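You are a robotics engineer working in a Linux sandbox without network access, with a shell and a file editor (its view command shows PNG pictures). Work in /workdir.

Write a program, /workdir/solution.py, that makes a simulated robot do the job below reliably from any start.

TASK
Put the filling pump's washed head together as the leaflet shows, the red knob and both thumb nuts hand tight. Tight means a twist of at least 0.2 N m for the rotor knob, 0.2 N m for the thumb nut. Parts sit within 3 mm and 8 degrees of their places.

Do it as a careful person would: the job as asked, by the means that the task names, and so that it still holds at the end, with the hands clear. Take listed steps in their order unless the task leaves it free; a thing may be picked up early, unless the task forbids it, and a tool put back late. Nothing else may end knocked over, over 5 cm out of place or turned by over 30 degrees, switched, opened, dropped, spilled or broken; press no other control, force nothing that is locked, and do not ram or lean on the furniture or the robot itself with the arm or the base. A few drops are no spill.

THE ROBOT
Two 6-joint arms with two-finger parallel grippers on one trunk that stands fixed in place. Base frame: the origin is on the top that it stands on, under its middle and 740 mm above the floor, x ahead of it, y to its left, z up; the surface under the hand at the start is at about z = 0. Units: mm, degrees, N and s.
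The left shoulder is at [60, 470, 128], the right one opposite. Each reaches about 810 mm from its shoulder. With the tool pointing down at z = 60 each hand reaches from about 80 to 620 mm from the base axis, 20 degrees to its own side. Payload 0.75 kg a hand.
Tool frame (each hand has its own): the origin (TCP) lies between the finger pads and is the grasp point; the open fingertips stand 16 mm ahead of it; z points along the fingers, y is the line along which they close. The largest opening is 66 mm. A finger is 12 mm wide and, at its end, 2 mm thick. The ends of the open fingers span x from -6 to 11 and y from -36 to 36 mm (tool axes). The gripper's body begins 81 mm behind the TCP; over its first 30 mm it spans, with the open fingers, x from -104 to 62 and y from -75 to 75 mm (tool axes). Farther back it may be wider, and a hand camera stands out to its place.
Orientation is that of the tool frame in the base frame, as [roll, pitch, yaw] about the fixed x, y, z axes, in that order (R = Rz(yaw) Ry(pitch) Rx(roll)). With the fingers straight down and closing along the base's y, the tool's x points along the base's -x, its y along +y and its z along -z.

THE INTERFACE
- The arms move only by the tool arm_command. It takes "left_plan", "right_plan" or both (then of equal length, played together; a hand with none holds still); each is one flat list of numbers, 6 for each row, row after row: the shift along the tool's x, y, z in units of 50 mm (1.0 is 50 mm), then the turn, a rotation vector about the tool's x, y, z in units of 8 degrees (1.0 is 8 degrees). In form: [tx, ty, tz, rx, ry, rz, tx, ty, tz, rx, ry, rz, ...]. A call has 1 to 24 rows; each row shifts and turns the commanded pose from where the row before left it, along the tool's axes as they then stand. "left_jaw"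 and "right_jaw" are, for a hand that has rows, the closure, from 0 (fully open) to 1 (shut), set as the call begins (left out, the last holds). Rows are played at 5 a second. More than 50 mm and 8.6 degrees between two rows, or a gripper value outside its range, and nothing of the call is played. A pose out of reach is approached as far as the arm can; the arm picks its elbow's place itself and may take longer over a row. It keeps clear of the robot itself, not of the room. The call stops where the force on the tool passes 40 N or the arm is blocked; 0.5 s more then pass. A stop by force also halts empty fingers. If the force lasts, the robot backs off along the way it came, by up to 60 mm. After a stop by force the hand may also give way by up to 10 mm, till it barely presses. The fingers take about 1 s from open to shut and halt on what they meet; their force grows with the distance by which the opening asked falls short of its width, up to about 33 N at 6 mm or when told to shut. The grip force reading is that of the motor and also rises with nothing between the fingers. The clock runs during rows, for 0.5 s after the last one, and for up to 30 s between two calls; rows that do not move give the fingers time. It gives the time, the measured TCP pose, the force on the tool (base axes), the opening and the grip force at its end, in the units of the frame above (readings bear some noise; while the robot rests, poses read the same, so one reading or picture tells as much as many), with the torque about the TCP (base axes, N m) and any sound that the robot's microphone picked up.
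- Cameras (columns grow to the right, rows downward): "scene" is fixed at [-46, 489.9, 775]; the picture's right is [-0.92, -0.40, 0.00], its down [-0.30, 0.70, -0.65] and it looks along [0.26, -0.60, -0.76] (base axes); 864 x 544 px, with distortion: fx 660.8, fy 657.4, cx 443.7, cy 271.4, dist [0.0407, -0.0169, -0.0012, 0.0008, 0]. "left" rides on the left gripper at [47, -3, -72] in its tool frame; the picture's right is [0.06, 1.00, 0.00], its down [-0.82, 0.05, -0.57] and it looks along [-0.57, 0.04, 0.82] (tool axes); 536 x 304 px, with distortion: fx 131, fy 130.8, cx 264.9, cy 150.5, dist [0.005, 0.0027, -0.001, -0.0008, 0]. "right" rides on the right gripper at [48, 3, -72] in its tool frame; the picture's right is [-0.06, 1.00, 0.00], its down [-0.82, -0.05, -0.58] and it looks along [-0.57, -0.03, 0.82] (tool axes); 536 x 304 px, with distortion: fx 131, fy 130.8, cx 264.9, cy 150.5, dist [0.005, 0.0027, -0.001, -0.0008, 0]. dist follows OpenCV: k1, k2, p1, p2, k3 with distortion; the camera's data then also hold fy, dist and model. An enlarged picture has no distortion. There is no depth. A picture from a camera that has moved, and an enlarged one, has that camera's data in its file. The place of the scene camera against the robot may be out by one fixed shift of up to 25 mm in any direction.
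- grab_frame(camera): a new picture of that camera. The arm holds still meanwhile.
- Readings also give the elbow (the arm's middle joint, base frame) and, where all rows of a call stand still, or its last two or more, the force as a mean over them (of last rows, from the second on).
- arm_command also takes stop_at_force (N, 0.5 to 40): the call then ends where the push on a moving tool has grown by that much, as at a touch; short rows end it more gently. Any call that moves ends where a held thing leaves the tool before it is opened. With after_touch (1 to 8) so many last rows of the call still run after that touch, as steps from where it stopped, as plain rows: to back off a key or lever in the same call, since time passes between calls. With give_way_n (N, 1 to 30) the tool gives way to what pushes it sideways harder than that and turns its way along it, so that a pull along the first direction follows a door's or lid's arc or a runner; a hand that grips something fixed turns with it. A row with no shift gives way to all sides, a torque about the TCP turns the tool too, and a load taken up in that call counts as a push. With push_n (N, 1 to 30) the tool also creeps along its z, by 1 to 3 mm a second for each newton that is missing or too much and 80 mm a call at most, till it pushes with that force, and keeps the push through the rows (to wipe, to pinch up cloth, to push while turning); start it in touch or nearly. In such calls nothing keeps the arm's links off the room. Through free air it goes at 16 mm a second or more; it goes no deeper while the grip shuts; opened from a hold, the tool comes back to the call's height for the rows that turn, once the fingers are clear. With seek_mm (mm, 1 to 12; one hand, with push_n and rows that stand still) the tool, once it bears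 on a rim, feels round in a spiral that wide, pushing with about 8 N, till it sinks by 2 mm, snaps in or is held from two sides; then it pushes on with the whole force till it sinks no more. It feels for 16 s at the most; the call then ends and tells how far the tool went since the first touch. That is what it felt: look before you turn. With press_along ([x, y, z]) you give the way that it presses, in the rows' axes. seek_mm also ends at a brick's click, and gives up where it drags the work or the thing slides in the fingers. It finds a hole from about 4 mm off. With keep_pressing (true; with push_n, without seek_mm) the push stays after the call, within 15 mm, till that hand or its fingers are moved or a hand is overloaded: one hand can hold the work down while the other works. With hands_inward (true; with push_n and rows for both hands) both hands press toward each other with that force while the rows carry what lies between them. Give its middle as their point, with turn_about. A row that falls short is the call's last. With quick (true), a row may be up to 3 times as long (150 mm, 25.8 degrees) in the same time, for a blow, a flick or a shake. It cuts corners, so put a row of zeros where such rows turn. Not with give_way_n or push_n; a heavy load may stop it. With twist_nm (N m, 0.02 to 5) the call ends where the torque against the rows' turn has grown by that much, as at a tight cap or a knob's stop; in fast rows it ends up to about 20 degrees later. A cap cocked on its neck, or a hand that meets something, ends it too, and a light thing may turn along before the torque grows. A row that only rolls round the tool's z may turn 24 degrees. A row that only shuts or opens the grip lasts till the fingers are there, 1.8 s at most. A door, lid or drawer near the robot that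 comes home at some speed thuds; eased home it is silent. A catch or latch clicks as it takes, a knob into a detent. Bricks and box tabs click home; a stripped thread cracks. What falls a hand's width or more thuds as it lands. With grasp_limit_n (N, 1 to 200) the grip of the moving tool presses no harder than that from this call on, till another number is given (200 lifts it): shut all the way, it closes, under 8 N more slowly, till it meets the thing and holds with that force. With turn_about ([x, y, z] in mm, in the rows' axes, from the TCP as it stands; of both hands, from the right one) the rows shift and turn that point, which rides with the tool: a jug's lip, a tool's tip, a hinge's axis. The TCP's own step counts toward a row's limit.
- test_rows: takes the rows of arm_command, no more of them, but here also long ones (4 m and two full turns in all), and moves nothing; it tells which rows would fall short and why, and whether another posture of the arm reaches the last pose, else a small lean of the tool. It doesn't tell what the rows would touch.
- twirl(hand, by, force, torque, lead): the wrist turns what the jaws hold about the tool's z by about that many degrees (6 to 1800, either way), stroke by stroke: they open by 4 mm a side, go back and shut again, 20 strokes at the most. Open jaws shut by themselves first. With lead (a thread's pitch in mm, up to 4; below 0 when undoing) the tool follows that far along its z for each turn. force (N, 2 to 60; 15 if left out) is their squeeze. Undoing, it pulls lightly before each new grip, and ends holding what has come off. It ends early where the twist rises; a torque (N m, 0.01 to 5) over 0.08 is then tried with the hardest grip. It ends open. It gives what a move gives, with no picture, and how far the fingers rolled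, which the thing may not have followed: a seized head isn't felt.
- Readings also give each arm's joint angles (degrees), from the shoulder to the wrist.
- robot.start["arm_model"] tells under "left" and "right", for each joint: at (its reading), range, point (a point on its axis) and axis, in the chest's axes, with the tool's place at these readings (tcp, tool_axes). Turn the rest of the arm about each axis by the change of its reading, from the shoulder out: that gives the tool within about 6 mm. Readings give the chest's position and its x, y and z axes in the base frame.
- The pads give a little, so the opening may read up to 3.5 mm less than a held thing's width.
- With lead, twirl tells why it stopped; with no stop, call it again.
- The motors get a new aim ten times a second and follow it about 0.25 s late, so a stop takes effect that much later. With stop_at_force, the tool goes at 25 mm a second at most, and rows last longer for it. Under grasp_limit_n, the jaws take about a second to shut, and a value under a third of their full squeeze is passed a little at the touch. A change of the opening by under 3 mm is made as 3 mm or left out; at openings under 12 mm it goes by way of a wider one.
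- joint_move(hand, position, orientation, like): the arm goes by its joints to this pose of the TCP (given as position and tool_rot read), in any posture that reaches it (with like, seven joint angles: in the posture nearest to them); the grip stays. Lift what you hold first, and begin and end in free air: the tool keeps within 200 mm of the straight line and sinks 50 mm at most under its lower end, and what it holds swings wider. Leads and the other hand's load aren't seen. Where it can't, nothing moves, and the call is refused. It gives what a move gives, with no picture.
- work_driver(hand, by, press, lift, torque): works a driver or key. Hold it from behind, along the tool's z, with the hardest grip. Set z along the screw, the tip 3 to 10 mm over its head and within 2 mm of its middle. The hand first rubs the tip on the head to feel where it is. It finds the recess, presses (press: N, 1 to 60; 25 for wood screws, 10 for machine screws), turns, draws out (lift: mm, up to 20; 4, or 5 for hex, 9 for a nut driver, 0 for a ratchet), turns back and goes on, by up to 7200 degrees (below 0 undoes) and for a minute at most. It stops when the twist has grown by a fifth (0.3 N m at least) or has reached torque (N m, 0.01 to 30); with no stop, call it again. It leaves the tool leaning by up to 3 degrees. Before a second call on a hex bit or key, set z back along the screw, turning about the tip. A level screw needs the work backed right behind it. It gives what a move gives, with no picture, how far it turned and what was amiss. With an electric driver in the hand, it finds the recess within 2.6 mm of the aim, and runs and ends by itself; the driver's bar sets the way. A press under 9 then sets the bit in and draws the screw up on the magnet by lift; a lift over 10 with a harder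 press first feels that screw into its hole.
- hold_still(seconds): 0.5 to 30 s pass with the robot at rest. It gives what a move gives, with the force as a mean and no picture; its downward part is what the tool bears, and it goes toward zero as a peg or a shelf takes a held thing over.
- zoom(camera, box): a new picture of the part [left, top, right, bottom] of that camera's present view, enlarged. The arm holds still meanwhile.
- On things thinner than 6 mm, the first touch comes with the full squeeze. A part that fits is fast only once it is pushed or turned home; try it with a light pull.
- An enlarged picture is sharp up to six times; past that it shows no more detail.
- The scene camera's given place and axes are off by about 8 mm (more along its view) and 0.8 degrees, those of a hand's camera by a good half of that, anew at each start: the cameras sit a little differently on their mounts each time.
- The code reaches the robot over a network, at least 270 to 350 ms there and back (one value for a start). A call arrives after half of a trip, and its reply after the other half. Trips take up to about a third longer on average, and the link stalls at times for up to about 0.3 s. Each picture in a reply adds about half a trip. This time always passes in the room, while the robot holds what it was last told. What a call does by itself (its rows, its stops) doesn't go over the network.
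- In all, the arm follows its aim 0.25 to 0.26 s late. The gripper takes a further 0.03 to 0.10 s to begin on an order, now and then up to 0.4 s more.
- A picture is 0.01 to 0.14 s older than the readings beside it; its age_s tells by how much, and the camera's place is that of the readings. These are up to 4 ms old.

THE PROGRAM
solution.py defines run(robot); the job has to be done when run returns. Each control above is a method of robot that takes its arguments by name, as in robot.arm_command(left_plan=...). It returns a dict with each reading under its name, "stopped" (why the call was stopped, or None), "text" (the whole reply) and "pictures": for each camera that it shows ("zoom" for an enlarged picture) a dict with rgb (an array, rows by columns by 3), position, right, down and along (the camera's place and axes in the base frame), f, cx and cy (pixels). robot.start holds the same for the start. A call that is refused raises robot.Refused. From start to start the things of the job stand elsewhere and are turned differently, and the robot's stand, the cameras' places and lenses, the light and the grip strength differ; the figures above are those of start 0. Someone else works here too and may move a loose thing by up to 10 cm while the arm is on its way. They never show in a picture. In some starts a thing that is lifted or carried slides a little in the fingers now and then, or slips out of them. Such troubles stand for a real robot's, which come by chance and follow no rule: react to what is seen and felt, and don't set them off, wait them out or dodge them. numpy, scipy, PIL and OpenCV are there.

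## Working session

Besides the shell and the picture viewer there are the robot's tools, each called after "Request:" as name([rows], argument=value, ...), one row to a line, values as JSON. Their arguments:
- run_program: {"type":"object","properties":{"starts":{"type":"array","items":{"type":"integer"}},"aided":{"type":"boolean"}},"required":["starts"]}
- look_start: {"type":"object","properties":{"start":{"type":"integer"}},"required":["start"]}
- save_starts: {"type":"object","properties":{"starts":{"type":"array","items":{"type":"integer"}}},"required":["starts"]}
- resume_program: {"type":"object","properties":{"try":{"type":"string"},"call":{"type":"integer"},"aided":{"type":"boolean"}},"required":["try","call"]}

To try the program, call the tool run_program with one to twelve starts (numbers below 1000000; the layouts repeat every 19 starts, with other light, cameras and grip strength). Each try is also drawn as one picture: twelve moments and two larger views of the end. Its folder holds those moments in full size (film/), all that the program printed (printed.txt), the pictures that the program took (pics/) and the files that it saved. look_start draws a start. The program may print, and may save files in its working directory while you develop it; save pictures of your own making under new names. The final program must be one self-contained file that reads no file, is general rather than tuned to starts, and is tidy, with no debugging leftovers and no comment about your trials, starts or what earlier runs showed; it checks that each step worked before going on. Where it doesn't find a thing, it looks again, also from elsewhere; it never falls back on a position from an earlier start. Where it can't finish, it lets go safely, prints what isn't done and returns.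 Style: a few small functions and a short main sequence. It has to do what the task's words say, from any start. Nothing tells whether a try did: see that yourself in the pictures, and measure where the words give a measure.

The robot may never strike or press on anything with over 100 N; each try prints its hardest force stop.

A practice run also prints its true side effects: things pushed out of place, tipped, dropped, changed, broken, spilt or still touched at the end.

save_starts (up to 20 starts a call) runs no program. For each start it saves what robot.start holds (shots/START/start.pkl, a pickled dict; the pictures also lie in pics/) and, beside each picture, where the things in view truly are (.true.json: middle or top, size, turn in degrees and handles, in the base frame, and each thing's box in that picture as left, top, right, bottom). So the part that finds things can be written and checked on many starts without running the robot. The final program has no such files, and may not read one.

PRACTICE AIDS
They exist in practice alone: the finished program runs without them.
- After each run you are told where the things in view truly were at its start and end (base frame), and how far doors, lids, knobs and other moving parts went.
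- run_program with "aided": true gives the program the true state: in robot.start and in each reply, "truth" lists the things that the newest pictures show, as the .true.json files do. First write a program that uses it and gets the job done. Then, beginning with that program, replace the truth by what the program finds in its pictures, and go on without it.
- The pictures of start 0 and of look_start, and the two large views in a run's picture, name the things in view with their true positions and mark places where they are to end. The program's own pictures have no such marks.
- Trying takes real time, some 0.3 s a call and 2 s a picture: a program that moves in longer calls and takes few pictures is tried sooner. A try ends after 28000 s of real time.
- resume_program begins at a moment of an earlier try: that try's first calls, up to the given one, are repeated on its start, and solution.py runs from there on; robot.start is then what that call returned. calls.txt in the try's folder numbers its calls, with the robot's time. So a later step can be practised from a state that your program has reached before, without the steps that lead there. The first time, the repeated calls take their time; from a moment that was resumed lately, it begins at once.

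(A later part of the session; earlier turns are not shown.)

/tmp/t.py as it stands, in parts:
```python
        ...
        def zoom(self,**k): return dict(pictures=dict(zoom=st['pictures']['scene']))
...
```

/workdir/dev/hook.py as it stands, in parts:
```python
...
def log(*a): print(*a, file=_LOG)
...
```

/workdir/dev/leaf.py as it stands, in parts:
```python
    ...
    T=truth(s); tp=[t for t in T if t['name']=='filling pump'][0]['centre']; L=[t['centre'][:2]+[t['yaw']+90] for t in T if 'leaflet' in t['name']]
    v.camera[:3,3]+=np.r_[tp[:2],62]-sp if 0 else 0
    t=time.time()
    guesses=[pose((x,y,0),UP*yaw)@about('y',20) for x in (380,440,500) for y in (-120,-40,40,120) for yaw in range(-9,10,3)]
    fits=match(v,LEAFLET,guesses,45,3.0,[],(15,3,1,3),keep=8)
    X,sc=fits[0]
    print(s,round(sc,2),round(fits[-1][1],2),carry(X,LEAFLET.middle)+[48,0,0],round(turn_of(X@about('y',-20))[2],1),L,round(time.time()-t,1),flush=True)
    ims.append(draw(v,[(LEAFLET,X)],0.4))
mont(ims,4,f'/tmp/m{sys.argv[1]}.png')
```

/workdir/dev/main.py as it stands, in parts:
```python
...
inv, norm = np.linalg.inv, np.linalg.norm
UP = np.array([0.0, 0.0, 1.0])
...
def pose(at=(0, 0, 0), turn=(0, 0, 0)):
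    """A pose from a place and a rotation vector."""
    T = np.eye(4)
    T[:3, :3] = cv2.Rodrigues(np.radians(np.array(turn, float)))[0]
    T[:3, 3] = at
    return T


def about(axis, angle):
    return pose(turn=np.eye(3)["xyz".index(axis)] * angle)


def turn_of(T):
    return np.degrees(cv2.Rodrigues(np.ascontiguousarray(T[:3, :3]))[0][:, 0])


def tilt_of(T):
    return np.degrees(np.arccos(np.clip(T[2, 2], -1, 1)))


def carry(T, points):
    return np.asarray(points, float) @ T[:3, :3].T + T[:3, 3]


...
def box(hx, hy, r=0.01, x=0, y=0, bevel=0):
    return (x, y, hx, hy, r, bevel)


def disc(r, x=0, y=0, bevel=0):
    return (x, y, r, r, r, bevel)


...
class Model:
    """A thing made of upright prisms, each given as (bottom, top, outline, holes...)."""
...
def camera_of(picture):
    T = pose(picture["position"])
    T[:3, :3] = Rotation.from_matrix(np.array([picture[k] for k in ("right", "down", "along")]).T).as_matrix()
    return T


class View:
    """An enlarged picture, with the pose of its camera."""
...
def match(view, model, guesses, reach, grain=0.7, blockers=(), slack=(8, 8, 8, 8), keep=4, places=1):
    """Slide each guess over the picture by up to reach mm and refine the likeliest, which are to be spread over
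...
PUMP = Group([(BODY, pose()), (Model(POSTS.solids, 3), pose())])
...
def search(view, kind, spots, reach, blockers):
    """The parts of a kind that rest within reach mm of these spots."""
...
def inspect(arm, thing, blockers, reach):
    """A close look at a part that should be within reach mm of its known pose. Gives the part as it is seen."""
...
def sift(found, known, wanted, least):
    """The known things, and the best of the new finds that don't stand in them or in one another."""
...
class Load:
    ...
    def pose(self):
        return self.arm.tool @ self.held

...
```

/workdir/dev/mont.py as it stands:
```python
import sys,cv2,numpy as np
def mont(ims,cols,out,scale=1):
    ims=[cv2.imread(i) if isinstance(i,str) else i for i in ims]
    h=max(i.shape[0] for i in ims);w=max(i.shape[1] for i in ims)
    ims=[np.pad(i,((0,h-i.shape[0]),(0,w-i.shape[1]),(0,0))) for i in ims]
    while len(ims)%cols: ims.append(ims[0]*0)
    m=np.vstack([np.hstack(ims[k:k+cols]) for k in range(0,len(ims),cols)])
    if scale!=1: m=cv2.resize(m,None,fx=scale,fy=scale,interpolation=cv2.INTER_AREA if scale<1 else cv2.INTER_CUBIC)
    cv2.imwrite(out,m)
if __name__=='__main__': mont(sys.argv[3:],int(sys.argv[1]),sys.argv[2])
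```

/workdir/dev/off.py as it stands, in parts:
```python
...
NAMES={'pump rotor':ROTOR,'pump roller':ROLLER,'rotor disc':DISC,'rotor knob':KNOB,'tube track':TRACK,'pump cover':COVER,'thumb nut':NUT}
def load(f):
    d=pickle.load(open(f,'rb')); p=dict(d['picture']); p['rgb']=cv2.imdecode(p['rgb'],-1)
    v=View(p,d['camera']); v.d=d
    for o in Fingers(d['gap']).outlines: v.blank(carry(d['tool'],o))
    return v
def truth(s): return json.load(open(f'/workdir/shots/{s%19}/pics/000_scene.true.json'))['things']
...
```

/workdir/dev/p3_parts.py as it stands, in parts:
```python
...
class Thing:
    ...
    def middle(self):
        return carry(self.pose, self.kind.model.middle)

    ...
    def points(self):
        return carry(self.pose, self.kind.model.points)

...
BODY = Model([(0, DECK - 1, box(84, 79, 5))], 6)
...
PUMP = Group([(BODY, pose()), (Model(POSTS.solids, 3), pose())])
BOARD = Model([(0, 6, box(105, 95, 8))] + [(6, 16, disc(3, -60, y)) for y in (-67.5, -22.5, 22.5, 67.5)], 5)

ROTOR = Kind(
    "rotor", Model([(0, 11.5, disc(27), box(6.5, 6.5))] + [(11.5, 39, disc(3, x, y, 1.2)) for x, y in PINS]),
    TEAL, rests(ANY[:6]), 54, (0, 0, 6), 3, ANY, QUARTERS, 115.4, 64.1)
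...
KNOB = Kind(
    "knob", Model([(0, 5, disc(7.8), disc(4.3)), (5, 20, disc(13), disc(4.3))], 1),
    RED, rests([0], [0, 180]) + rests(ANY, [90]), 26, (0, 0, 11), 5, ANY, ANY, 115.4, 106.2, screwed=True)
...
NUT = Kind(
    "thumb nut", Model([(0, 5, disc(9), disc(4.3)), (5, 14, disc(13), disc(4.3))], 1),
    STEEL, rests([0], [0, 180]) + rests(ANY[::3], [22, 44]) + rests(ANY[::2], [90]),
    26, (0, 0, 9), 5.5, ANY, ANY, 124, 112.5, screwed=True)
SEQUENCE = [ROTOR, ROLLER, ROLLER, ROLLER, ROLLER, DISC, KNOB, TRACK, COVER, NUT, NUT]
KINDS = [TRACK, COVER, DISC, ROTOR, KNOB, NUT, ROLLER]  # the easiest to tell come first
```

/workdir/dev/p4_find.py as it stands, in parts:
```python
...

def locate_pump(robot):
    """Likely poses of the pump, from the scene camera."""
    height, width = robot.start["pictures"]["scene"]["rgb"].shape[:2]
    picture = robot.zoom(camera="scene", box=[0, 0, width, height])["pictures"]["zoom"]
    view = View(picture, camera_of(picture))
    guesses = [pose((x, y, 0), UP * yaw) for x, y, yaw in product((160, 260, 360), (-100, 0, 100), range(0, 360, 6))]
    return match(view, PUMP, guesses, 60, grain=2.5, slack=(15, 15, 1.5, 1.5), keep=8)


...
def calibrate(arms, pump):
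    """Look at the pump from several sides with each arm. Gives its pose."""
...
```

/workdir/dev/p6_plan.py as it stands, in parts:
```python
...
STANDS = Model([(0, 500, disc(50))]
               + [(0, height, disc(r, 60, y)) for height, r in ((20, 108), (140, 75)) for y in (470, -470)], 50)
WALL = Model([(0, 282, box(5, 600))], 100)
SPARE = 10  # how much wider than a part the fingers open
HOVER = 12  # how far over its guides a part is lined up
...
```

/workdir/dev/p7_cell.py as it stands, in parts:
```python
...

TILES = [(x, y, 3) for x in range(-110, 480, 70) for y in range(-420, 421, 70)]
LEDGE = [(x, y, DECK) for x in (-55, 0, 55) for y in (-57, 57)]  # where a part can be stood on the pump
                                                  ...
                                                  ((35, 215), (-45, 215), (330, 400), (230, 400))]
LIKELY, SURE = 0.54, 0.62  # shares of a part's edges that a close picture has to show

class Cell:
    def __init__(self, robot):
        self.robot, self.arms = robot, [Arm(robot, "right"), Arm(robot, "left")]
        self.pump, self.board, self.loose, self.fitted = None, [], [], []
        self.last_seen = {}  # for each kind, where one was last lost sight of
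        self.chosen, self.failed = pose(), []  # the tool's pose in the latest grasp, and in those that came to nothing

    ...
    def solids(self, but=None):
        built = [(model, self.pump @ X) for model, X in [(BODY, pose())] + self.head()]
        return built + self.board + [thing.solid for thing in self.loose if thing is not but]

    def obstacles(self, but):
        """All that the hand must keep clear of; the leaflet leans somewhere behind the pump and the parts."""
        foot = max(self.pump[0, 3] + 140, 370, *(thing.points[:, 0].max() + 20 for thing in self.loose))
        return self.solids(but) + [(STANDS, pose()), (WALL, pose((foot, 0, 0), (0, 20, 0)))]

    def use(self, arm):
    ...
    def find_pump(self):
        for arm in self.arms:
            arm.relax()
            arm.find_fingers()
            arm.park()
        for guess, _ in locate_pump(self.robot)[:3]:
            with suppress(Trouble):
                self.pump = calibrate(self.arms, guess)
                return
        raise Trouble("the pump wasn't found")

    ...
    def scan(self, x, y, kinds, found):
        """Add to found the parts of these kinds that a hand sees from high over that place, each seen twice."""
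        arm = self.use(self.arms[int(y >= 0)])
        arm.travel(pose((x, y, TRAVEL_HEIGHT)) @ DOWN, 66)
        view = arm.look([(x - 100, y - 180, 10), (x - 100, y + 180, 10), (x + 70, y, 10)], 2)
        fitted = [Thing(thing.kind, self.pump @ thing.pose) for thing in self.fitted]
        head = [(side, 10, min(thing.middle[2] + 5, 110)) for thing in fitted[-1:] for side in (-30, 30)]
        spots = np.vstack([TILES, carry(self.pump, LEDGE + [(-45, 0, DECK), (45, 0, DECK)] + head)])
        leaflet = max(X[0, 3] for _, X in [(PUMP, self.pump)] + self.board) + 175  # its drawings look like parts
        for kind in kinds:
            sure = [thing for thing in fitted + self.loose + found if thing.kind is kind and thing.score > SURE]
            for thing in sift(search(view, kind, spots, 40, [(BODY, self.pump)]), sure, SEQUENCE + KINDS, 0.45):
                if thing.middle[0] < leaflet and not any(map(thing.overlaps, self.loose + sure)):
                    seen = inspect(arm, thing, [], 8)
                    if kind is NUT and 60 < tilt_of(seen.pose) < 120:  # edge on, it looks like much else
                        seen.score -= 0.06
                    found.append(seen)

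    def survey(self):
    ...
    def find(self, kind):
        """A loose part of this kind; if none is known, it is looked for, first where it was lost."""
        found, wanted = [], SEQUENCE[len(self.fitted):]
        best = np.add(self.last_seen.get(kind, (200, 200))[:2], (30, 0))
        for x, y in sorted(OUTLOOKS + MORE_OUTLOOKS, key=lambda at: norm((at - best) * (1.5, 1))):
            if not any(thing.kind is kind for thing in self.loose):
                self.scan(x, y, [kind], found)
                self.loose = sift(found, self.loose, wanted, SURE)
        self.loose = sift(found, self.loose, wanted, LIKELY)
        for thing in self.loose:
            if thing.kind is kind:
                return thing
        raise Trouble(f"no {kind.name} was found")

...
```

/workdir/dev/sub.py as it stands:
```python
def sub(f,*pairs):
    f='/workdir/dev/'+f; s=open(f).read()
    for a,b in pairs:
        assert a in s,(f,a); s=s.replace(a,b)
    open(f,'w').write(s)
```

```bash
cd /workdir; sed -i 's/ if 0 else 0//' dev/leaf.py; sed -i 's/print(s,round(sc,2),round(fits\[-1\]\[1\],2),/print(s,s%19,round(sc,2),/; s/,round(time.time()-t,1)//; s/(15,3,1,3)/(15,6,1,3)/' dev/leaf.py
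(python3 dev/leaf.py 0 > /tmp/k.txt 2>&1 &) ; python3 dev/leaf.py 1 > /tmp/n.txt 2>&1; sleep 3; cat /tmp/k.txt /tmp/n.txt | sort -n -k2
```

```text
19 0 0.8 [ 526.2 -118.8  132.6] -0.3 [[521.0, -120.0, -2.0]]
38 0 0.61 [ 524.9 -118.7  133.4] -1.6 [[521.0, -120.0, -2.0]]
57 0 0.48 [ 531.8 -111.5  126.5] 0.2 [[521.0, -120.0, -2.0]]
20 1 0.59 [512.  -52.7 123.5] 2.0 []
39 1 0.61 [503.1 -55.9 129.6] 2.2 []
39 1 0.64 [501.8 -55.7 130.8] 2.4 []
58 1 0.55 [567.3 -71.5 127.8] 1.5 []
40 2 0.64 [517.7   9.6 122.1] -2.8 []
59 2 0.55 [507.8  26.5 137.1] 1.3 []
41 3 0.51 [551.6  13.2 129.1] -4.3 [[496.0, 24.0, -2.0]]
23 4 0.64 [522.2 -15.6 129.6] -1.3 [[518.0, -13.0, -2.0]]
42 4 0.65 [538.3 -17.8 132.1] -2.2 [[518.0, -13.0, -2.0]]
24 5 0.63 [ 499.6 -107.5  137.2] -0.8 [[492.0, -118.0, -1.0]]
43 5 0.6 [ 497.6 -122.8  131. ] -1.2 [[492.0, -118.0, -1.0]]
44 6 0.52 [ 553.6 -115.3  131.1] -5.5 []
26 7 0.61 [495.2 -63.2 150.6] -2.2 [[513.0, -87.0, -4.0]]
45 7 0.53 [577.2 -74.3 129.4] -2.7 [[513.0, -87.0, -4.0]]
46 8 0.57 [612.2 -67.4 127.2] 2.8 []
65 8 0.57 [609.4 -67.2 126.2] 1.5 []
28 9 0.59 [469.2 -12.4 130.7] 2.6 []
47 9 0.48 [503.5 -36.  134.3] 4.3 []
48 10 0.7 [576.3  22.8 131.1] 0.2 [[556.0, 23.0, 0.0]]
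49 11 0.3 [539.9 114.9 131.9] -9.0 [[497.0, -27.0, -2.0]]
31 12 0.53 [557.6 -89.2 133.4] -4.6 [[499.0, -73.0, -5.0]]
50 12 0.49 [557.6 -98.1 132.8] -6.5 [[499.0, -73.0, -5.0]]
51 13 0.58 [467.6 -68.7 134.8] -2.0 []
33 14 0.52 [571.7 -93.1 131.4] 0.7 []
52 14 0.61 [532.3 -96.5 130.1] 2.1 []
34 15 0.64 [530.4 -86.3 138.5] -0.9 []
53 15 0.55 [ 587.7 -110.3  130.9] -0.0 []
35 16 0.6 [ 501.3 -129.5  128.2] 4.3 []
54 16 0.59 [ 499.4 -130.9  128.8] 4.5 []
55 17 0.7 [609.2 -43.7 131.4] 0.9 [[592.0, -47.0, 1.0]]
56 18 0.46 [564.4  25.1 129.2] 3.1 [[501.0, 48.0, 4.0]]
```

```bash
cd /workdir; sed -i "s/    ims.append(draw(v,\[(LEAFLET,X)\],0.4))/    if s in (41,45,31,56,49,42): ims.append(draw(v,[(LEAFLET,X)],0.7))/; s/mont(ims,4/mont(ims,3/" dev/leaf.py
(python3 dev/leaf.py 0 > /tmp/k.txt 2>&1 &) ; python3 dev/leaf.py 1 > /tmp/n.txt 2>&1; sleep 3; python3 dev/mont.py 1 /tmp/m.png /tmp/m0.png /tmp/m1.png; python3 -c "
import cv2; i=cv2.imread('/tmp/m.png'); print(i.shape); cv2.imwrite('/tmp/m.png',i[:780] if i.shape[0]>800 else i)"
```

```text
(1524, 1815, 3)
```

View /tmp/m.png

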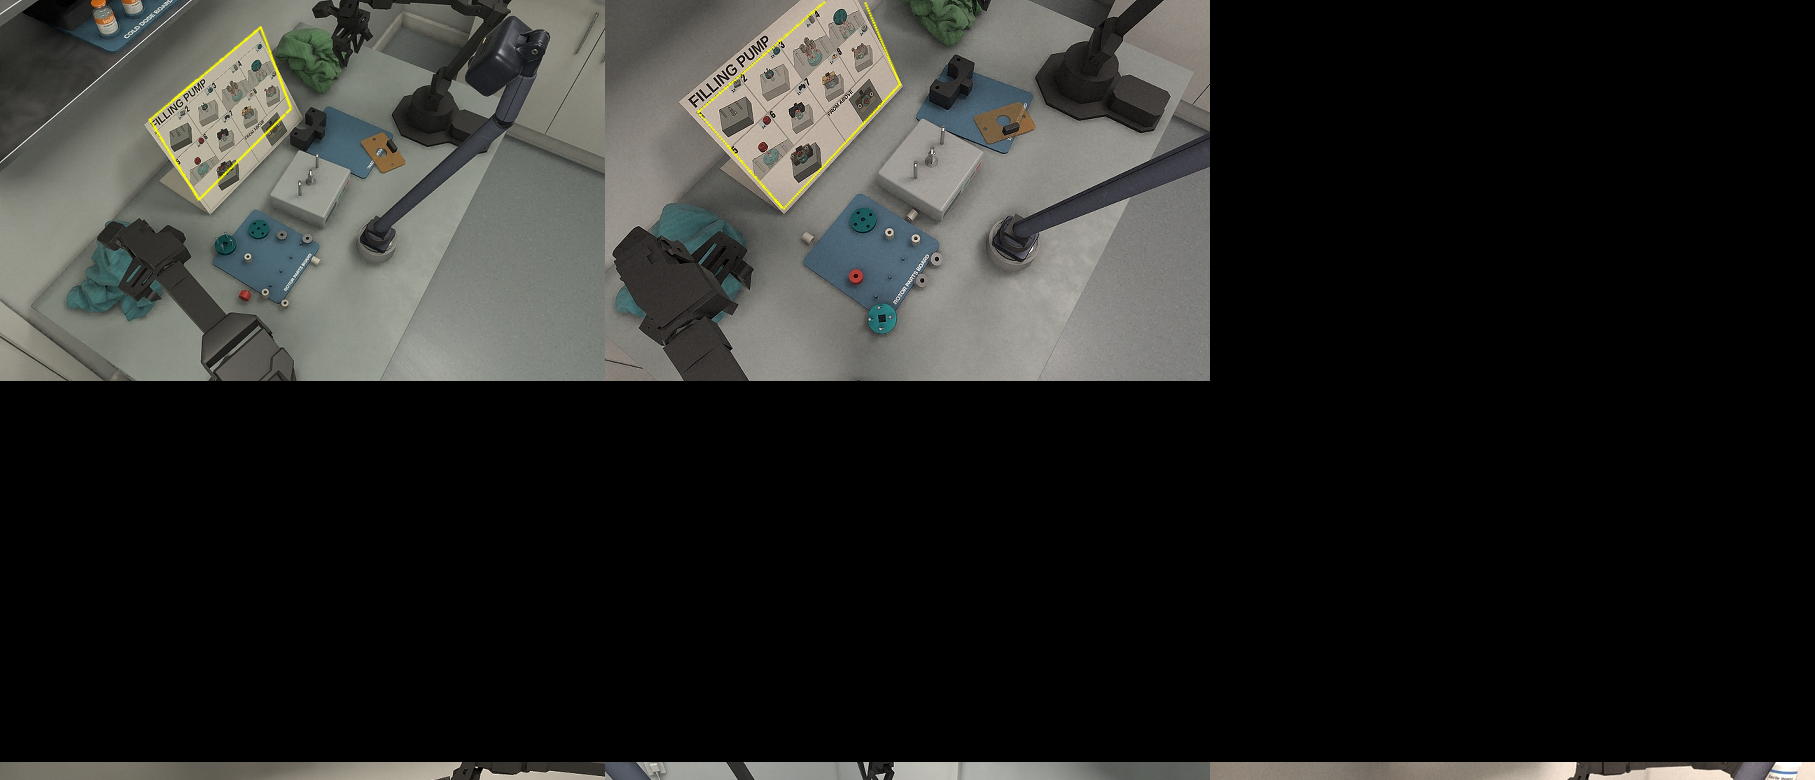

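```bash
cd /workdir; cat > dev/leaf.py <<'E'
import sys,re; sys.path.insert(0,'/workdir/dev')
from off import *
D=[]
for d in sorted(glob.glob('/workdir/runs/02[567]_start*')):
    s=int(d.split('start')[1])
    for f in sorted(glob.glob(d+'/pics/*zoom.json')):
        p=json.load(open(f))
        if p['position'][2]>500: break
    p['rgb']=cv2.imread(f[:-5]+'.png')[:,:,::-1]; p['position']=np.array(p['position'])
    v=View(p,camera_of(p))
    m=re.search(r'(?:PUMP|Group) [\d.]+ (?:n\d+ )?at \[(.*?)\]',open(d+'/log.txt').read()); sp=np.array(m[1].split(),float)
    T=truth(s); tp=[t for t in T if t['name']=='filling pump'][0]['centre']; L=[[t['centre'][0]-96,t['centre'][1],t['yaw']+90] for t in T if 'leaflet' in t['name']]
    v.camera[:3,3]+=np.r_[tp[:2],62]-sp
    D.append((s,v,L))
def ev(length,lean,half,show=False):
    M=Model([(0,length,box(0.5,half))],6); out=[]
    for s,v,L in sorted(D,key=lambda d:d[0]%19):
        guesses=[pose((x,y,0),UP*yaw)@about('y',lean) for x in (360,420,480,540) for y in (-120,-40,40,120) for yaw in range(-9,10,3)]
        X,sc=match(v,M,guesses,45,3.0,[],(15,6,1,3),keep=8)[0]; out.append(sc)
        if show: print(s,s%19,round(sc,2),X[:3,3],round(turn_of(X@about('y',-lean))[2],1),round(tilt_of(X),1),L)
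    return np.mean(out)
if len(sys.argv)>1: ev(*map(float,sys.argv[1:]),show=True)
else:
  for length in (282,297,312):
    print(length,[round(ev(length,lean,210),2) for lean in (15,20,25,30)],flush=True)
E
python3 dev/leaf.py
```

```text
282 [np.float64(0.51), np.float64(0.57), np.float64(0.66), np.float64(0.75)]
297 [np.float64(0.53), np.float64(0.59), np.float64(0.72), np.float64(0.87)]
312 [np.float64(0.6), np.float64(0.65), np.float64(0.73), np.float64(0.85)]
```

```bash
cd /workdir; sed -i 's/for length in (282,297,312)/for length in (297,304,311)/; s/for lean in (15,20,25,30)/for lean in (28,30,32,34)/' dev/leaf.py; python3 dev/leaf.py;  python3 dev/leaf.py 304 30 210
```

```text
297 [np.float64(0.85), np.float64(0.87), np.float64(0.86), np.float64(0.77)]
304 [np.float64(0.88), np.float64(0.89), np.float64(0.88), np.float64(0.83)]
311 [np.float64(0.84), np.float64(0.86), np.float64(0.85), np.float64(0.8)]
19 0 0.96 [ 427.7 -114.7    2.9] -1.1 30.2 [[425.0, -120.0, -2.0]]
38 0 0.94 [ 431. -124.   -6.] -2.0 29.6 [[425.0, -120.0, -2.0]]
57 0 0.93 [ 434.3 -123.2   -4.4] -1.9 30.3 [[425.0, -120.0, -2.0]]
20 1 0.94 [410.9 -61.9  -3.5] 1.2 28.9 []
39 1 0.93 [407.5 -48.1  -6. ] 3.4 29.3 []
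39 1 0.93 [407.5 -48.2  -6. ] 3.4 29.3 []
58 1 0.94 [401.  -53.   12.2] 1.7 29.2 []
40 2 0.91 [412.1   9.9  -2. ] -3.1 28.9 []
59 2 0.94 [400.3  22.3  12.8] -1.9 29.4 []
41 3 0.93 [400.5  22.9  -1.5] -2.0 30.7 [[400.0, 24.0, -2.0]]
23 4 0.94 [431.1 -17.   -9.9] -2.0 30.1 [[422.0, -13.0, -2.0]]
42 4 0.89 [426.7  -7.    4.9] -1.5 30.9 [[422.0, -13.0, -2.0]]
24 5 0.81 [ 414.5 -115.7    2.4] -1.7 29.1 [[396.0, -118.0, -1.0]]
43 5 0.94 [ 405.8 -131.9   -8.1] -2.4 29.6 [[396.0, -118.0, -1.0]]
44 6 0.69 [406.8 -73.3  -1. ] -6.3 30.5 []
26 7 0.83 [429.5 -90.8   1. ] -4.9 30.1 [[417.0, -87.0, -4.0]]
45 7 0.71 [422.6 -71.    1.2] -4.2 30.5 [[417.0, -87.0, -4.0]]
46 8 0.94 [509.4 -69.1   0.6] 1.0 29.2 []
65 8 0.93 [511.7 -72.   -4.3] 1.2 29.7 []
28 9 0.8 [381.8 -37.    1.1] 2.1 29.2 []
47 9 0.95 [367.6 -33.4  -9.2] 4.1 29.7 []
48 10 0.95 [460.6  21.8  10.7] -0.4 28.8 [[460.0, 23.0, 0.0]]
49 11 0.74 [407.9 -27.7   0.1] -2.4 30.1 [[401.0, -27.0, -2.0]]
31 12 0.95 [402.3 -61.1   8.3] -5.0 30.1 [[403.0, -73.0, -5.0]]
50 12 0.93 [404.6 -64.2   6.7] -5.1 29.2 [[403.0, -73.0, -5.0]]
51 13 0.96 [373.1 -72.3  -5. ] -2.4 29.6 []
33 14 0.78 [ 429.1 -101.5   -5.2] 1.8 29.2 []
52 14 0.79 [ 439.7 -107.6    6.2] 0.7 29.8 []
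34 15 0.94 [430.8 -95.    6.6] -1.8 29.4 []
53 15 0.89 [432.2 -97.    4.7] -0.2 30.3 []
35 16 0.95 [ 407.9 -148.8   -5.5] 4.2 29.6 []
54 16 0.95 [ 405.6 -150.3   -5.7] 3.8 30.5 []
55 17 0.93 [496.1 -46.    7.6] 1.7 29.1 [[496.0, -47.0, 1.0]]
56 18 0.83 [415.9  32.6  -4.2] 3.3 29.5 [[405.0, 48.0, 4.0]]
```

```bash
cd /workdir; cat dev/insp.py; python3 dev/insp.py 026 027 2>&1 | cut -c1-400 | head -40
```

```text
from off import *
import re
for d in sorted(sum((glob.glob(f'/workdir/runs/{r}_start*') for r in sys.argv[1:]),[])):
    s=int(d.split('start')[1]); T=truth(s); good=[];bad=[]
    for l in open(d+'/log.txt'):
        if l.startswith('CHECKPOINT'): break
        m=re.match(r'    INSP (.*?) \[(.*?)\] (\S+) (\d+) -> \[(.*?)\] (\S+) (\d+)',l)
        if m:
            p=np.array(m.group(5).split(),float); k=m.group(1)
            t=min((t for t in T if t['name'] in NAMES and NAMES[t['name']].name==k),key=lambda t:norm(t['centre']-p))
            (good if norm(t['centre']-p)<13 else bad).append(f"{k[-3:]}{float(m.group(3))*100:.0f}>{float(m.group(6))*100:.0f}"+('' if norm(t['centre']-p)<13 and abs(t['tilt']-int(m.group(7)))<12 else f"@{p[0]:.0f},{p[1]:.0f},t{m.group(7)}"))
    print(s,'TRUE',*good,'\n   FALSE',*bad)
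38 TRUE ack79>78 ver69>62 ver79>70 isc83>88 tor74>77 nut86>69 nut76>60 ler66>85 nob83>82 nut69>62 ler60>78 nut57>68 ler72>85 ler72>83 
   FALSE nut54>51@458,-219,t5 nut50>40@461,-257,t91 nut48>38@420,-204,t57 ler51>52@359,-330,t81 nut48>34@252,-259,t78 nut47>42@249,-276,t86 nut47>40@319,-102,t107 ler46>54@403,-284,t100 ler58>41@100,-251,t83 ler56>48@142,-252,t89 ler51>50@128,-252,t83 nut58>55@106,-290,t80 nut51>44@121,-259,t77 nut49>35@238,-166,t99 ler46>43@76,-252,t83 isc52>51@338,195,t12 nut51>39@343,224,t89 nut46>37@486,284,t9
39 TRUE ack79>78 ver79>79 isc87>84 tor81>79 nob85>76 nut91>65@214,268,t13 ler75>71 ler66>78 nut73>60 ler77>75 ler62>71 nut75>65 
   FALSE nut55>54@448,-263,t93 nut53>44@440,-144,t13 nut50>53@448,-262,t93 nut63>57@397,-132,t55 nut54>47@217,-127,t92 nut47>24@267,-4,t91 nut49>42@123,-107,t99 nut47>44@122,-126,t79 nut45>43@122,-188,t78 ler52>45@129,-121,t65 ler50>38@127,-177,t94 ler50>41@130,-195,t83 ler46>35@128,-219,t87 nut50>40@421,169,t77 nut48>54@408,153,t82 nut48>42@440,143,t98 ler57>32@406,136,t72 isc63>44@277,311,t1 tor
40 TRUE ack81>77 ver72>77 tor72>81 isc83>88 nob62>54 nut90>64 nut66>54 ler73>79 nob66>53 nut81>61 ler72>83 ler68>82 ler67>80 
   FALSE nut60>59@438,-182,t83 nut54>57@425,-182,t83 nut46>55@308,-346,t63 ler48>44@409,-179,t86 nut58>41@349,-291,t66 nut50>36@225,-63,t0 nut45>23@352,-245,t25 ler47>40@367,-291,t63 nut50>42@230,-61,t90 nut47>40@124,-222,t77 nut46>37@126,-231,t80 ler59>44@132,-224,t89 isc61>58@325,239,t3 nut61>60@423,228,t89 nut55>51@432,228,t92 nut47>49@403,107,t111 ler49>45@416,221,t73 isc65>52@324,240,t1 tor55
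41 TRUE ack78>78 ver89>86 isc65>63 tor50>42 tor68>74 nut85>69@212,160,t12 ler58>83 nob80>78 nut64>69 ler63>83 ler58>80 ler58>74 
   FALSE nut63>56@419,-177,t82 nut56>49@423,-56,t48 nut51>58@413,-178,t85 ler48>37@447,-176,t96 ler46>43@395,-174,t94 nut50>42@201,-174,t96 nut48>37@299,-85,t108 nut45>33@172,-351,t119 nut53>31@116,-283,t87 nut50>38@141,-63,t88 nut48>51@283,-418,t93 ler46>38@121,-272,t95 nut57>50@117,-272,t98 nut53>45@112,-298,t80 nut53>44@156,-179,t97 ler56>37@115,-273,t75 ler49>41@102,-269,t102 isc55>46@269,251,
42 TRUE ack83>79 ver83>79 isc48>60 ler75>71 isc76>88 nob80>67 ler67>81 nut69>72 nut68>74 ler71>82 ler62>77 tor48>51 
   FALSE nut63>43@303,-100,t88 nut61>54@440,-214,t89 nut55>49@424,-214,t90 ler48>49@419,-206,t90 nut53>38@226,-74,t90 nut46>39@274,-255,t77 ler46>30@286,-125,t113 nut54>41@130,-253,t88 nut51>40@222,-49,t89 nut47>31@288,-162,t84 nut57>38@134,-106,t111 nut47>42@132,-334,t79 nut57>56@447,196,t88 nut52>44@484,192,t85 nut50>57@443,197,t88 ler50>47@428,190,t86 tor57>34@276,119,t2 nut56>41@412,180,t51 nu
43 TRUE ack50>70 ver81>75 isc81>89 tor76>79 nob90>70 nut70>56 ler72>80 ler63>66 nut72>68 nut70>76 ler73>76 ler72>82 
   FALSE nut61>49@311,-81,t91 nut59>47@306,-116,t89 nut56>48@428,-219,t7 nut47>31@325,-103,t69 ler50>37@168,-286,t90 ler45>34@289,-131,t104 nut56>51@122,-250,t91 nut55>41@227,-49,t89 nut46>45@103,-252,t89 isc66>62@280,208,t3 tor55>35@329,116,t2 nut47>42@402,-1,t68 tor60>35@330,116,t4 nut46>28@218,58,t47 nut46>31@339,143,t95 ler47>25@218,112,t87 nut53>35@219,60,t88 nut54>41@120,158,t78 ler55>40@127
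44 TRUE ack80>77 ver78>73 isc74>88 tor76>80 ler73>81 ler69>81 nut86>57 nut81>58 nob66>55 nut90>67@170,268,t14 nut82>66 ler64>86 ler46>67 nob67>57 
   FALSE nut61>44@422,-181,t14 nut54>41@453,-160,t62 nut53>57@399,-110,t74 ler45>46@418,-14,t77 nut64>53@390,-191,t58 nut49>41@261,-170,t82 nut49>42@383,-267,t60 ler48>44@399,-275,t100 nut46>41@88,-200,t101 nut45>37@240,-22,t90 ler48>46@154,-252,t87 nut48>33@126,-205,t9 nut47>50@89,-211,t86 ler46>41@131,-206,t83 isc59>42@314,301,t1 tor53>36@296,134,t3 nut55>45@409,16,t55 nut54>38@329,226,t176 nut4
45 TRUE ack69>70 ver76>69 isc75>86 ler63>77 ler60>81 nob76>79 nut83>71 ler66>80 tor70>62 nut68>60 ler62>78 nut60>65 
   FALSE nut65>49@308,-69,t92 nut62>50@446,-171,t16 nut52>43@308,-106,t92 ler48>37@424,-126,t100 ler46>46@419,-223,t92 ler46>37@291,-125,t91 nut53>51@194,-315,t82 nut48>37@227,-75,t89 nut47>61@348,-321,t117 ler54>50@163,-256,t83 nut49>43@249,-74,t90 nut48>42@223,-57,t91 nut51>46@118,-265,t78 nut46>39@118,-201,t78 ler48>46@124,-227,t85 nut51>40@333,212,t177 nut48>40@455,132,t74 nut46>30@395,352,t57
46 TRUE ack91>85 ver86>82 isc74>86 tor71>73 nob68>64 nut85>67 nut84>66 ler67>71 ler65>74 ler61>77 ler66>81 
   FALSE nut49>37@259,-292,t107 ler49>49@462,-240,t86 nut54>48@231,-177,t91 nut51>44@231,-205,t89 nut50>30@277,-116,t109 ler46>38@233,-181,t89 nut47>46@237,-299,t72 nut61>44@237,-304,t108 nut46>42@222,-167,t55 isc64>46@408,290,t1 tor55>36@386,168,t3 nut49>37@378,230,t175 ler46>31@311,156,t94 nut56>39@226,236,t88 ler46>39@233,181,t85 nut51>37@256,58,t59 ler47>44@231,181,t87
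47 TRUE ack76>77 ver82>75 tor70>69 nut88>58 isc72>90 nut87>67 ler71>79 ler63>82 ler69>81 nob79>72 nut87>66 ler71>80 
   FALSE nut58>48@400,-232,t92 nut57>46@393,-112,t36 nut52>49@396,-232,t93 ler47>49@450,-214,t88 ler46>44@378,-224,t87 ler46>49@476,-213,t88 nut61>49@402,-114,t25 nut58>40@364,-303,t90 nut57>52@368,-136,t62 ler45>45@376,-224,t86 nut56>52@154,-275,t84 nut46>49@156,-278,t84 ler49>43@100,-262,t83 nut53>41@78,-225,t89 nut53>49@147,-276,t96 nut52>40@78,-296,t89 nut59>51@373,182,t87 nut50>51@352,184,t86
48 TRUE ack76>77 ver73>70 isc87>90 tor72>77 nob76>64 nut51>50 ler76>81 ler73>75 ler64>58 nut90>69@247,166,t12 nut62>52 ler52>72 nut87>68 
   FALSE nut55>54@464,-183,t87 nut53>34@463,-153,t62 nut48>42@365,-89,t78 ler47>34@341,-125,t110 ler46>46@464,-176,t67 nut46>39@292,-74,t90 nut48>44@172,-219,t84 nut46>35@208,-280,t33 ler46>42@182,-216,t87 nut58>50@193,-15,t64 nut52>41@197,-32,t110 nut49>39@210,-291,t31 isc61>57@325,211,t6 nut51>46@446,136,t121 nut45>33@372,273,t21 ler54>49@462,225,t93 isc60>44@324,211,t2 nut55>31@364,271,t22 ler5
49 TRUE ack82>77 ver90>87 isc85>88 tor73>77 nob71>60 nut91>70@321,160,t13 nob85>72 ler77>84 ler72>78 nut81>58 ler76>73 ler71>83 nut88>68 
   FALSE nut58>54@412,-227,t88 nut54>34@440,-229,t90 nut52>53@430,-224,t88 ler47>51@410,-212,t74 nut52>52@198,-211,t94 nut51>52@201,-208,t84 nut47>41@230,-72,t91 nut53>44@192,-208,t94 nut52>41@222,-56,t89 nut50>37@233,-102,t89 nut51>43@121,-272,t79 nut46>38@127,-330,t98 nut46>35@112,-267,t77 ler49>43@131,-292,t83 isc69>59@315,244,t1 tor49>31@298,99,t18 nut61>52@444,181,t86 nut56>56@421,184,t86 ler
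39 TRUE ack79>78 ver80>79 isc88>83 tor80>80 nob86>77 nut92>63@215,268,t14 ler76>72 ler67>80 nut72>61 ler76>78 ler62>74 nut74>63 
   FALSE nut52>40@215,-119,t87 nut50>36@120,-110,t79 nut46>40@122,-125,t78 ler48>39@129,-120,t101 ler47>43@127,-199,t92 ler46>37@129,-207,t88 isc63>43@278,311,t1 tor61>45@262,206,t1 nut51>36@393,136,t68 nut48>39@245,118,t90 ler48>41@399,148,t65 ler47>40@175,160,t99 tor63>36@263,207,t2 nut58>43@165,63,t90 ler51>29@168,58,t95 nut51>48@124,231,t97 ler54>45@128,230,t84
50 TRUE ack78>71 ver68>59 ver79>72 isc83>88 tor72>78 nob62>51 nut76>58 ler70>80 ler70>89 nob70>51 nut76>61 nut75>72 ler82>79 ler64>80 nob73>63 nut75>74 
   FALSE ler50>47@357,-318,t69 nut49>42@382,-130,t55 nut49>37@394,-152,t51 ler50>40@403,-280,t97 nut50>38@230,-52,t90 nut47>32@150,-70,t86 nut46>28@238,-57,t91 ler48>41@122,-234,t95 ler47>36@96,-252,t83 ler46>28@118,-271,t73 ler45>29@131,-21,t87 nut53>51@153,11,t110 nut53>35@120,-216,t80 nut52>57@149,-10,t109 isc64>57@331,197,t2 tor52>31@284,114,t1 isc65>47@330,198,t1 tor57>32@284,115,t1 nut53>40@
51 TRUE ack79>78 ver82>77 isc66>86 tor68>81 nut85>52 ler76>85 nut91>69@172,162,t13 ler70>89 ler66>71 nob81>75 nut90>63@82,158,t13 ler63>79 
   FALSE nut58>46@352,-162,t60 nut55>35@360,-157,t57 nut55>43@96,-258,t106 nut48>40@292,-195,t98 nut51>43@103,-258,t83 nut50>34@108,-66,t83 nut50>39@72,-303,t87 isc55>56@295,238,t11 nut55>45@366,84,t108 isc61>42@294,238,t10 tor57>37@267,146,t3 nut52>28@292,261,t93 nut46>46@367,-19,t58 isc63>48@295,237,t9 tor57>33@268,145,t2 nut47>37@131,173,t172 nut45>27@302,213,t83 nut56>34@139,172,t162
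52 TRUE ack75>74 ver77>76 isc82>90 tor47>73 nut93>68 nut76>61 nob88>61 nut74>72 ler77>82 ler71>85 ler64>71 ler61>78 nob80>72 
   FALSE nut50>40@319,-81,t96 ler47>37@238,-367,t62 nut48>46@289,-262,t105 nut47>41@363,-210,t86 ler47>43@166,-255,t83 nut48>51@116,-212,t92 nut46>38@235,-58,t88 ler50>47@97,-255,t83 nut51>45@126,-249,t78 nut50>41@129,-309,t99 ler46>40@134,-299,t97 tor56>36@343,179,t12 ler51>40@344,142,t84 ler49>35@344,213,t89 isc56>51@286,256,t2 tor52>35@348,177,t8 nut53>31@343,211,t93 ler50>27@222,170,t98 isc68>
53 TRUE ack74>69 ver83>79 isc78>88 tor52>76 ler64>79 nob90>67 nut83>55 ler59>63 nut90>69@169,251,t12 nut69>70 ler63>83 ler62>87 
   FALSE nut48>33@351,-301,t90 nut46>37@186,-90,t90 ler47>37@161,-256,t86 ler53>49@98,-256,t83 nut51>42@104,-281,t92 nut49>39@119,-205,t79 nut47>35@136,-278,t31 isc54>43@331,224,t15 tor48>31@334,119,t12 nut58>37@240,275,t77 nut48>27@333,248,t95 isc64>47@331,225,t13 tor48>27@335,119,t10 nut52>39@330,248,t93 nut51>37@249,190,t174 nut52>39@150,184,t172 ler46>28@168,244,t84 nut53>37@119,206,t78 ler60>
54 TRUE ack55>69 ver76>69 isc73>83 tor72>73 nob88>64 nut92>74@219,161,t12 ler73>83 ler70>80 nut67>72 ler73>84 ler67>69 
   FALSE nut48>40@320,-26,t94 nut45>35@281,-341,t113 nut67>49@149,-304,t101 nut52>41@237,-46,t91 ler49>43@104,-277,t84 nut55>38@121,-233,t82 nut48>37@122,-201,t79 ler45>43@127,-226,t83 isc63>56@299,246,t14 tor51>38@323,163,t4 nut47>45@391,31,t75 isc56>45@298,245,t2 tor58>34@324,162,t1 nut46>23@291,268,t92 ler53>27@220,171,t88 isc64>43@300,245,t6 nut47>38@300,261,t90 ler46>38@132,213,t93 nut54>42@1
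55 TRUE ack88>83 ver87>75 isc77>88 tor77>78 nob81>77 nut86>70@320,162,t12 nut72>64 ler75>82 ler63>76 ler61>71 ler58>77 
   FALSE nut60>44@407,-65,t90 nut56>48@297,-314,t91 ler49>34@457,-293,t84 nut52>38@222,-222,t90 nut52>40@222,-245,t90 nut50>43@222,-338,t89 nut53>42@218,-307,t73 nut52>48@223,-327,t103 nut46>41@220,-228,t74 nut57>39@217,-236,t59 nut47>43@214,-234,t61 nut46>38@218,-283,t120 isc64>50@396,215,t1 tor54>32@382,118,t1 ler55>27@319,169,t95 nut57>43@224,177,t91 nut55>31@274,142,t51 ler49>38@229,212,t92 nu
56 TRUE ack73>71 ver79>76 isc75>80 tor52>69 nut85>68 nut83>52 ler56>79 nob66>49 nut84>67 ler65>82 ler56>80 ler74>85 
   FALSE ler49>41@123,-210,t92 ler47>20@118,-78,t93 nut50>47@121,-172,t98 ler51>45@125,-203,t83 ler47>43@123,-163,t83 ler46>40@120,-212,t91 isc53>48@272,259,t1 tor52>40@288,169,t4 isc58>50@272,259,t1 tor58>38@288,169,t2 nut50>35@384,172,t57 ler45>37@173,110,t70 isc62>44@271,259,t0 tor55>36@288,169,t1 nut55>34@140,92,t56 nob64>49@115,327,t89 nut54>45@116,195,t98 ler52>43@118,186,t84
```

```bash
cd /workdir; cat > dev/insp2.py <<'E'
from off import *
import re
LF={0:(430,-120),1:(405,-53),2:(405,15),3:(400,23),4:(425,-13),5:(400,-118),6:(405,-73),7:(420,-87),8:(508,-70),9:(370,-35),10:(460,22),11:(403,-27),12:(403,-70),13:(372,-72),14:(430,-105),15:(430,-96),16:(405,-150),17:(496,-46),18:(408,45)}
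R=[]
for d in sorted(sum((glob.glob(f'/workdir/runs/{r}_start*') for r in sys.argv[1:]),[])):
    s=int(d.split('start')[1]); T=truth(s)
    for l in open(d+'/log.txt'):
        if l.startswith('CHECKPOINT'): break
        m=re.match(r'    INSP (.*?) \[(.*?)\] (\S+) (\d+) -> \[(.*?)\] (\S+) (\d+)',l)
        if m:
            p=np.array(m.group(5).split(),float); k=m.group(1)
            t=min((t for t in T if t['name'] in NAMES and NAMES[t['name']].name==k),key=lambda t:norm(t['centre']-p))
            fx,fy=LF[s%19]; c=np.array([303 if 1 else 0,215*np.sign(p[1]),271]); 
            if p[0]>fx+3 and abs(p[1]-fy)<250: continue
            R.append((k,norm(t['centre']-p)<13,float(m[3]),float(m[6]),int(m[7]),s,p))
for k in ('thumb nut','roller','knob','disc','rotor'):
    for w in (0,0.3,0.5):
        f=lambda r:round(100*(w*r[2]+(1-w)*r[3]-0.06*(k=='thumb nut' and 60<r[4]<120)))
        print(k,w,'true',sorted(f(r) for r in R if r[0]==k and r[1])[:14],'false',sorted(f(r) for r in R if r[0]==k and not r[1])[-14:])
print([(r[5],r[2],r[3],r[4],r[6]) for r in R if r[0]=='thumb nut' and not r[1] and r[2]+r[3]>1.08])
E
python3 dev/insp2.py 025 026 027
```

```text
thumb nut 0 true [50, 52, 52, 52, 54, 54, 55, 55, 55, 56, 57, 58, 58, 58] false [50, 51, 51, 51, 53, 53, 53, 55, 55, 57, 57, 58, 58, 59]
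thumb nut 0.3 true [50, 55, 58, 59, 60, 61, 62, 62, 62, 63, 63, 63, 64, 64] false [50, 50, 50, 51, 51, 51, 53, 53, 53, 56, 56, 58, 59, 61]
thumb nut 0.5 true [50, 57, 60, 62, 62, 63, 63, 64, 65, 66, 66, 66, 66, 66] false [50, 50, 51, 51, 51, 51, 52, 52, 53, 56, 58, 60, 61, 63]
roller 0 true [53, 58, 61, 61, 63, 66, 66, 67, 67, 68, 69, 69, 70, 71] false [48, 48, 48, 49, 49, 49, 49, 49, 49, 50, 50, 51, 52, 54]
roller 0.3 true [54, 56, 60, 61, 62, 62, 63, 65, 66, 68, 68, 68, 68, 68] false [49, 49, 49, 49, 50, 50, 50, 50, 50, 50, 51, 52, 52, 53]
roller 0.5 true [53, 54, 57, 60, 61, 61, 62, 63, 64, 66, 66, 66, 67, 67] false [50, 50, 50, 50, 51, 51, 51, 52, 52, 52, 52, 52, 52, 54]
knob 0 true [47, 48, 49, 50, 51, 51, 53, 54, 54, 55, 57, 58, 60, 60] false [49]
knob 0.3 true [52, 54, 54, 54, 54, 56, 57, 57, 57, 58, 60, 60, 63, 65] false [53]
knob 0.5 true [55, 56, 56, 57, 57, 58, 58, 60, 60, 60, 62, 62, 66, 66] false [56]
disc 0 true [60, 63, 80, 80, 81, 82, 83, 83, 84, 86, 86, 86, 86, 87] false [53, 54, 54, 55, 56, 56, 56, 57, 57, 57, 58, 58, 59, 62]
disc 0.3 true [56, 64, 78, 78, 78, 79, 80, 80, 81, 82, 83, 83, 83, 84] false [56, 56, 56, 57, 57, 57, 58, 58, 59, 59, 59, 60, 62, 63]
disc 0.5 true [54, 64, 73, 76, 76, 78, 78, 79, 80, 80, 80, 80, 80, 80] false [58, 58, 58, 58, 58, 59, 60, 60, 60, 60, 60, 60, 64, 64]
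rotor 0 true [40, 42, 51, 62, 68, 69, 69, 71, 73, 73, 73, 73, 73, 74] false [36, 36, 36, 37, 38, 38, 38, 38, 39, 40, 41, 43, 44, 45]
rotor 0.3 true [44, 46, 50, 64, 64, 65, 66, 67, 69, 69, 72, 72, 72, 73] false [42, 42, 42, 43, 43, 44, 44, 44, 45, 45, 45, 48, 48, 50]
rotor 0.5 true [46, 50, 50, 60, 60, 62, 64, 66, 66, 68, 70, 70, 71, 71] false [46, 46, 46, 47, 48, 48, 48, 48, 49, 49, 50, 52, 52, 53]
[(24, 0.63, 0.49, 94, array([316.6, -59.2,  19.9])), (28, 0.45, 0.65, 88, array([ 267. , -379. ,   19.2])), (28, 0.59, 0.52, 86, array([369.6, 182.9,  18.8])), (31, 0.58, 0.56, 98, array([ 397.8, -276.8,   14.3])), (31, 0.64, 0.61, 110, array([143.8,  -3.9,  18.9])), (33, 0.53, 0.56, 104, array([ 273.3, -129.4,   18.6])), (33, 0.5, 0.63, 66, array([419.5,  84.5,  21.6])), (34, 0.58, 0.52, 65, array([428.4,   5.4,  17.4])), (34, 0.46, 0.64, 63, array([428.7,  50.2,  19.8])), (38, 0.58, 0.55, 80, array([ 105.9, -290.1,   21.4])), (39, 0.63, 0.57, 55, array([ 396.6, -132.4,   16.2])), (39, 0.51, 0.59, 84, array([402.6, 156.6,  23.7])), (41, 0.69, 0.53, 56, array([386.3, -45.5,  16.8])), (41, 0.68, 0.58, 54, array([384. , -63.9,  19.5])), (43, 0.61, 0.49, 91, array([311.1, -80.6,  73.7])), (44, 0.53, 0.57, 74, array([ 399.3, -110. ,   24.9])), (44, 0.64, 0.53, 58, array([ 389.9, -190.9,   11.8])), (45, 0.65, 0.49, 92, array([307.6, -69.3,  68.5])), (47, 0.57, 0.52, 62, array([ 368. , -135.8,    3.6])), (47, 0.59, 0.51, 87, array([372.8, 182.4,  22.4])), (47, 0.53, 0.57, 86, array([371.4, 181.7,  15.9])), (50, 0.52, 0.57, 109, array([149.3, -10.2,   6.4])), (54, 0.67, 0.49, 101, array([ 148.9, -304.2,   18.6])), (57, 0.6, 0.54, 81, array([ 105.6, -288. ,   25.3]))]
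```

```bash
cd /workdir; mkdir -p dev/bak27; cp dev/p[0-9]_*.py dev/bak27/; cd dev; cat sub.py; python3 - <<'E'
from sub import sub
sub('p3_parts.py',
 ('Model([(0, 5, disc(7.8), disc(4.3)), (5, 20, disc(13), disc(4.3))], 1)','Model([(0, 4.1, disc(7.8), disc(4.3)), (4.1, 20, disc(13), disc(4.3))], 1)'),
 ('Model([(0, 5, disc(9), disc(4.3)), (5, 14, disc(13), disc(4.3))], 1)','Model([(0, 4.1, disc(9), disc(4.3)), (4.1, 14, disc(13), disc(4.3))], 1)'),
 ('''(-67.5, -22.5, 22.5, 67.5)], 5)
''','''(-67.5, -22.5, 22.5, 67.5)], 5)
PAGE = Model([(0, 304, box(0.5, 210))], 6)  # the leaflet's front, which leans back by 30 degrees
LEAFLET = Model([(-20, 310, box(50, 222, x=38))], 60)
'''))
sub('p4_find.py',
 ('''def locate_pump(robot):
    """Likely poses of the pump, from the scene camera."""
    height, width = robot.start["pictures"]["scene"]["rgb"].shape[:2]
    picture = robot.zoom(camera="scene", box=[0, 0, width, height])["pictures"]["zoom"]
    view = View(picture, camera_of(picture))
''','''def overview(robot):
    height, width = robot.start["pictures"]["scene"]["rgb"].shape[:2]
    picture = robot.zoom(camera="scene", box=[0, 0, width, height])["pictures"]["zoom"]
    return View(picture, camera_of(picture))


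def locate_leaflet(view):
    """The leaflet, if it is seen. The hands must keep off it, and its drawings look like parts."""
    guesses = [pose((x, y, 0), UP * yaw) @ about("y", 30)
               for x, y, yaw in product(range(360, 600, 60), range(-160, 161, 80), range(-12, 13, 3))]
    X, score = match(view, PAGE, guesses, 45, grain=3.0, slack=(15, 6, 1, 3), keep=8)[0]
    return [(LEAFLET, X)] * bool(score > 0.5)


def locate_pump(view):
    """Likely poses of the pump."""
'''))
sub('p6_plan.py',('WALL = Model([(0, 282, box(5, 600))], 100)\n',''))
sub('p7_cell.py',
 ('range(-110, 480, 70)','range(-110, 550, 70)'),
 ('LIKELY, SURE = 0.54, 0.62  # shares of a part\'s edges that a close picture has to show','POSSIBLE, LIKELY, SURE = 0.5, 0.56, 0.64  # shares of a part\'s edges that the pictures show'),
 ('self.pump, self.board, self.loose, self.fitted = None, [], [], []','self.pump, self.leaflet, self.board, self.loose, self.fitted = None, [], [], [], []'),
 ('''        """All that the hand must keep clear of; the leaflet leans somewhere behind the pump and the parts."""
        foot = max(self.pump[0, 3] + 140, 370, *(thing.points[:, 0].max() + 20 for thing in self.loose))
        return self.solids(but) + [(STANDS, pose()), (WALL, pose((foot, 0, 0), (0, 20, 0)))]
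''','''        return self.solids(but) + self.leaflet + [(STANDS, pose())]
'''),
 ('''        for guess, _ in locate_pump(self.robot)[:3]:
            with suppress(Trouble):
                self.pump = calibrate(self.arms, guess)
                return
''','''        view = overview(self.robot)
        for guess, _ in locate_pump(view)[:3]:
            with suppress(Trouble):
                self.pump = calibrate(self.arms, guess)
                view.camera[:3, 3] += carry(self.pump, PUMP.middle) - carry(guess, PUMP.middle)
                self.leaflet = locate_leaflet(view)
                return
'''),
 ('''        leaflet = max(X[0, 3] for _, X in [(PUMP, self.pump)] + self.board) + 175  # its drawings look like parts
''',''),
 ('''            for thing in sift(search(view, kind, spots, 40, [(BODY, self.pump)]), sure, SEQUENCE + KINDS, 0.45):
                if thing.middle[0] < leaflet and not any(map(thing.overlaps, self.loose + sure)):
                    seen = inspect(arm, thing, [], 8)
                    if kind is NUT and 60 < tilt_of(seen.pose) < 120:  # edge on, it looks like much else
                        seen.score -= 0.06
                    found.append(seen)
''','''            finds = search(view, kind, spots, 40, [(BODY, self.pump)] + self.leaflet)
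            for thing in sift(finds, sure, SEQUENCE + KINDS, 0.45):
                if not any(map(thing.overlaps, self.loose + sure)):
                    seen = inspect(arm, thing, [], 8)
                    found.append(replace(seen, score=0.35 * thing.score + 0.65 * seen.score - self.doubt(seen)))

    def doubt(self, thing):
        """What speaks against a find: a nut on its edge looks like much else, and grasps there may have failed."""
        failures = sum(norm(T[:3, 3] - thing.middle) < 20 for T in self.failed)
        return 0.06 * (thing.kind is NUT and 60 < tilt_of(thing.pose) < 120) + 0.02 * failures
'''),
 ('''        self.loose = sift(found, self.loose, wanted, LIKELY)
        for thing in self.loose:''','''        self.loose = sift(found, self.loose, wanted, POSSIBLE)
        for thing in self.loose:'''))
E
```

```text
def sub(f,*pairs):
    f='/workdir/dev/'+f; s=open(f).read()
    for a,b in pairs:
        assert a in s,(f,a); s=s.replace(a,b)
    open(f,'w').write(s)
```

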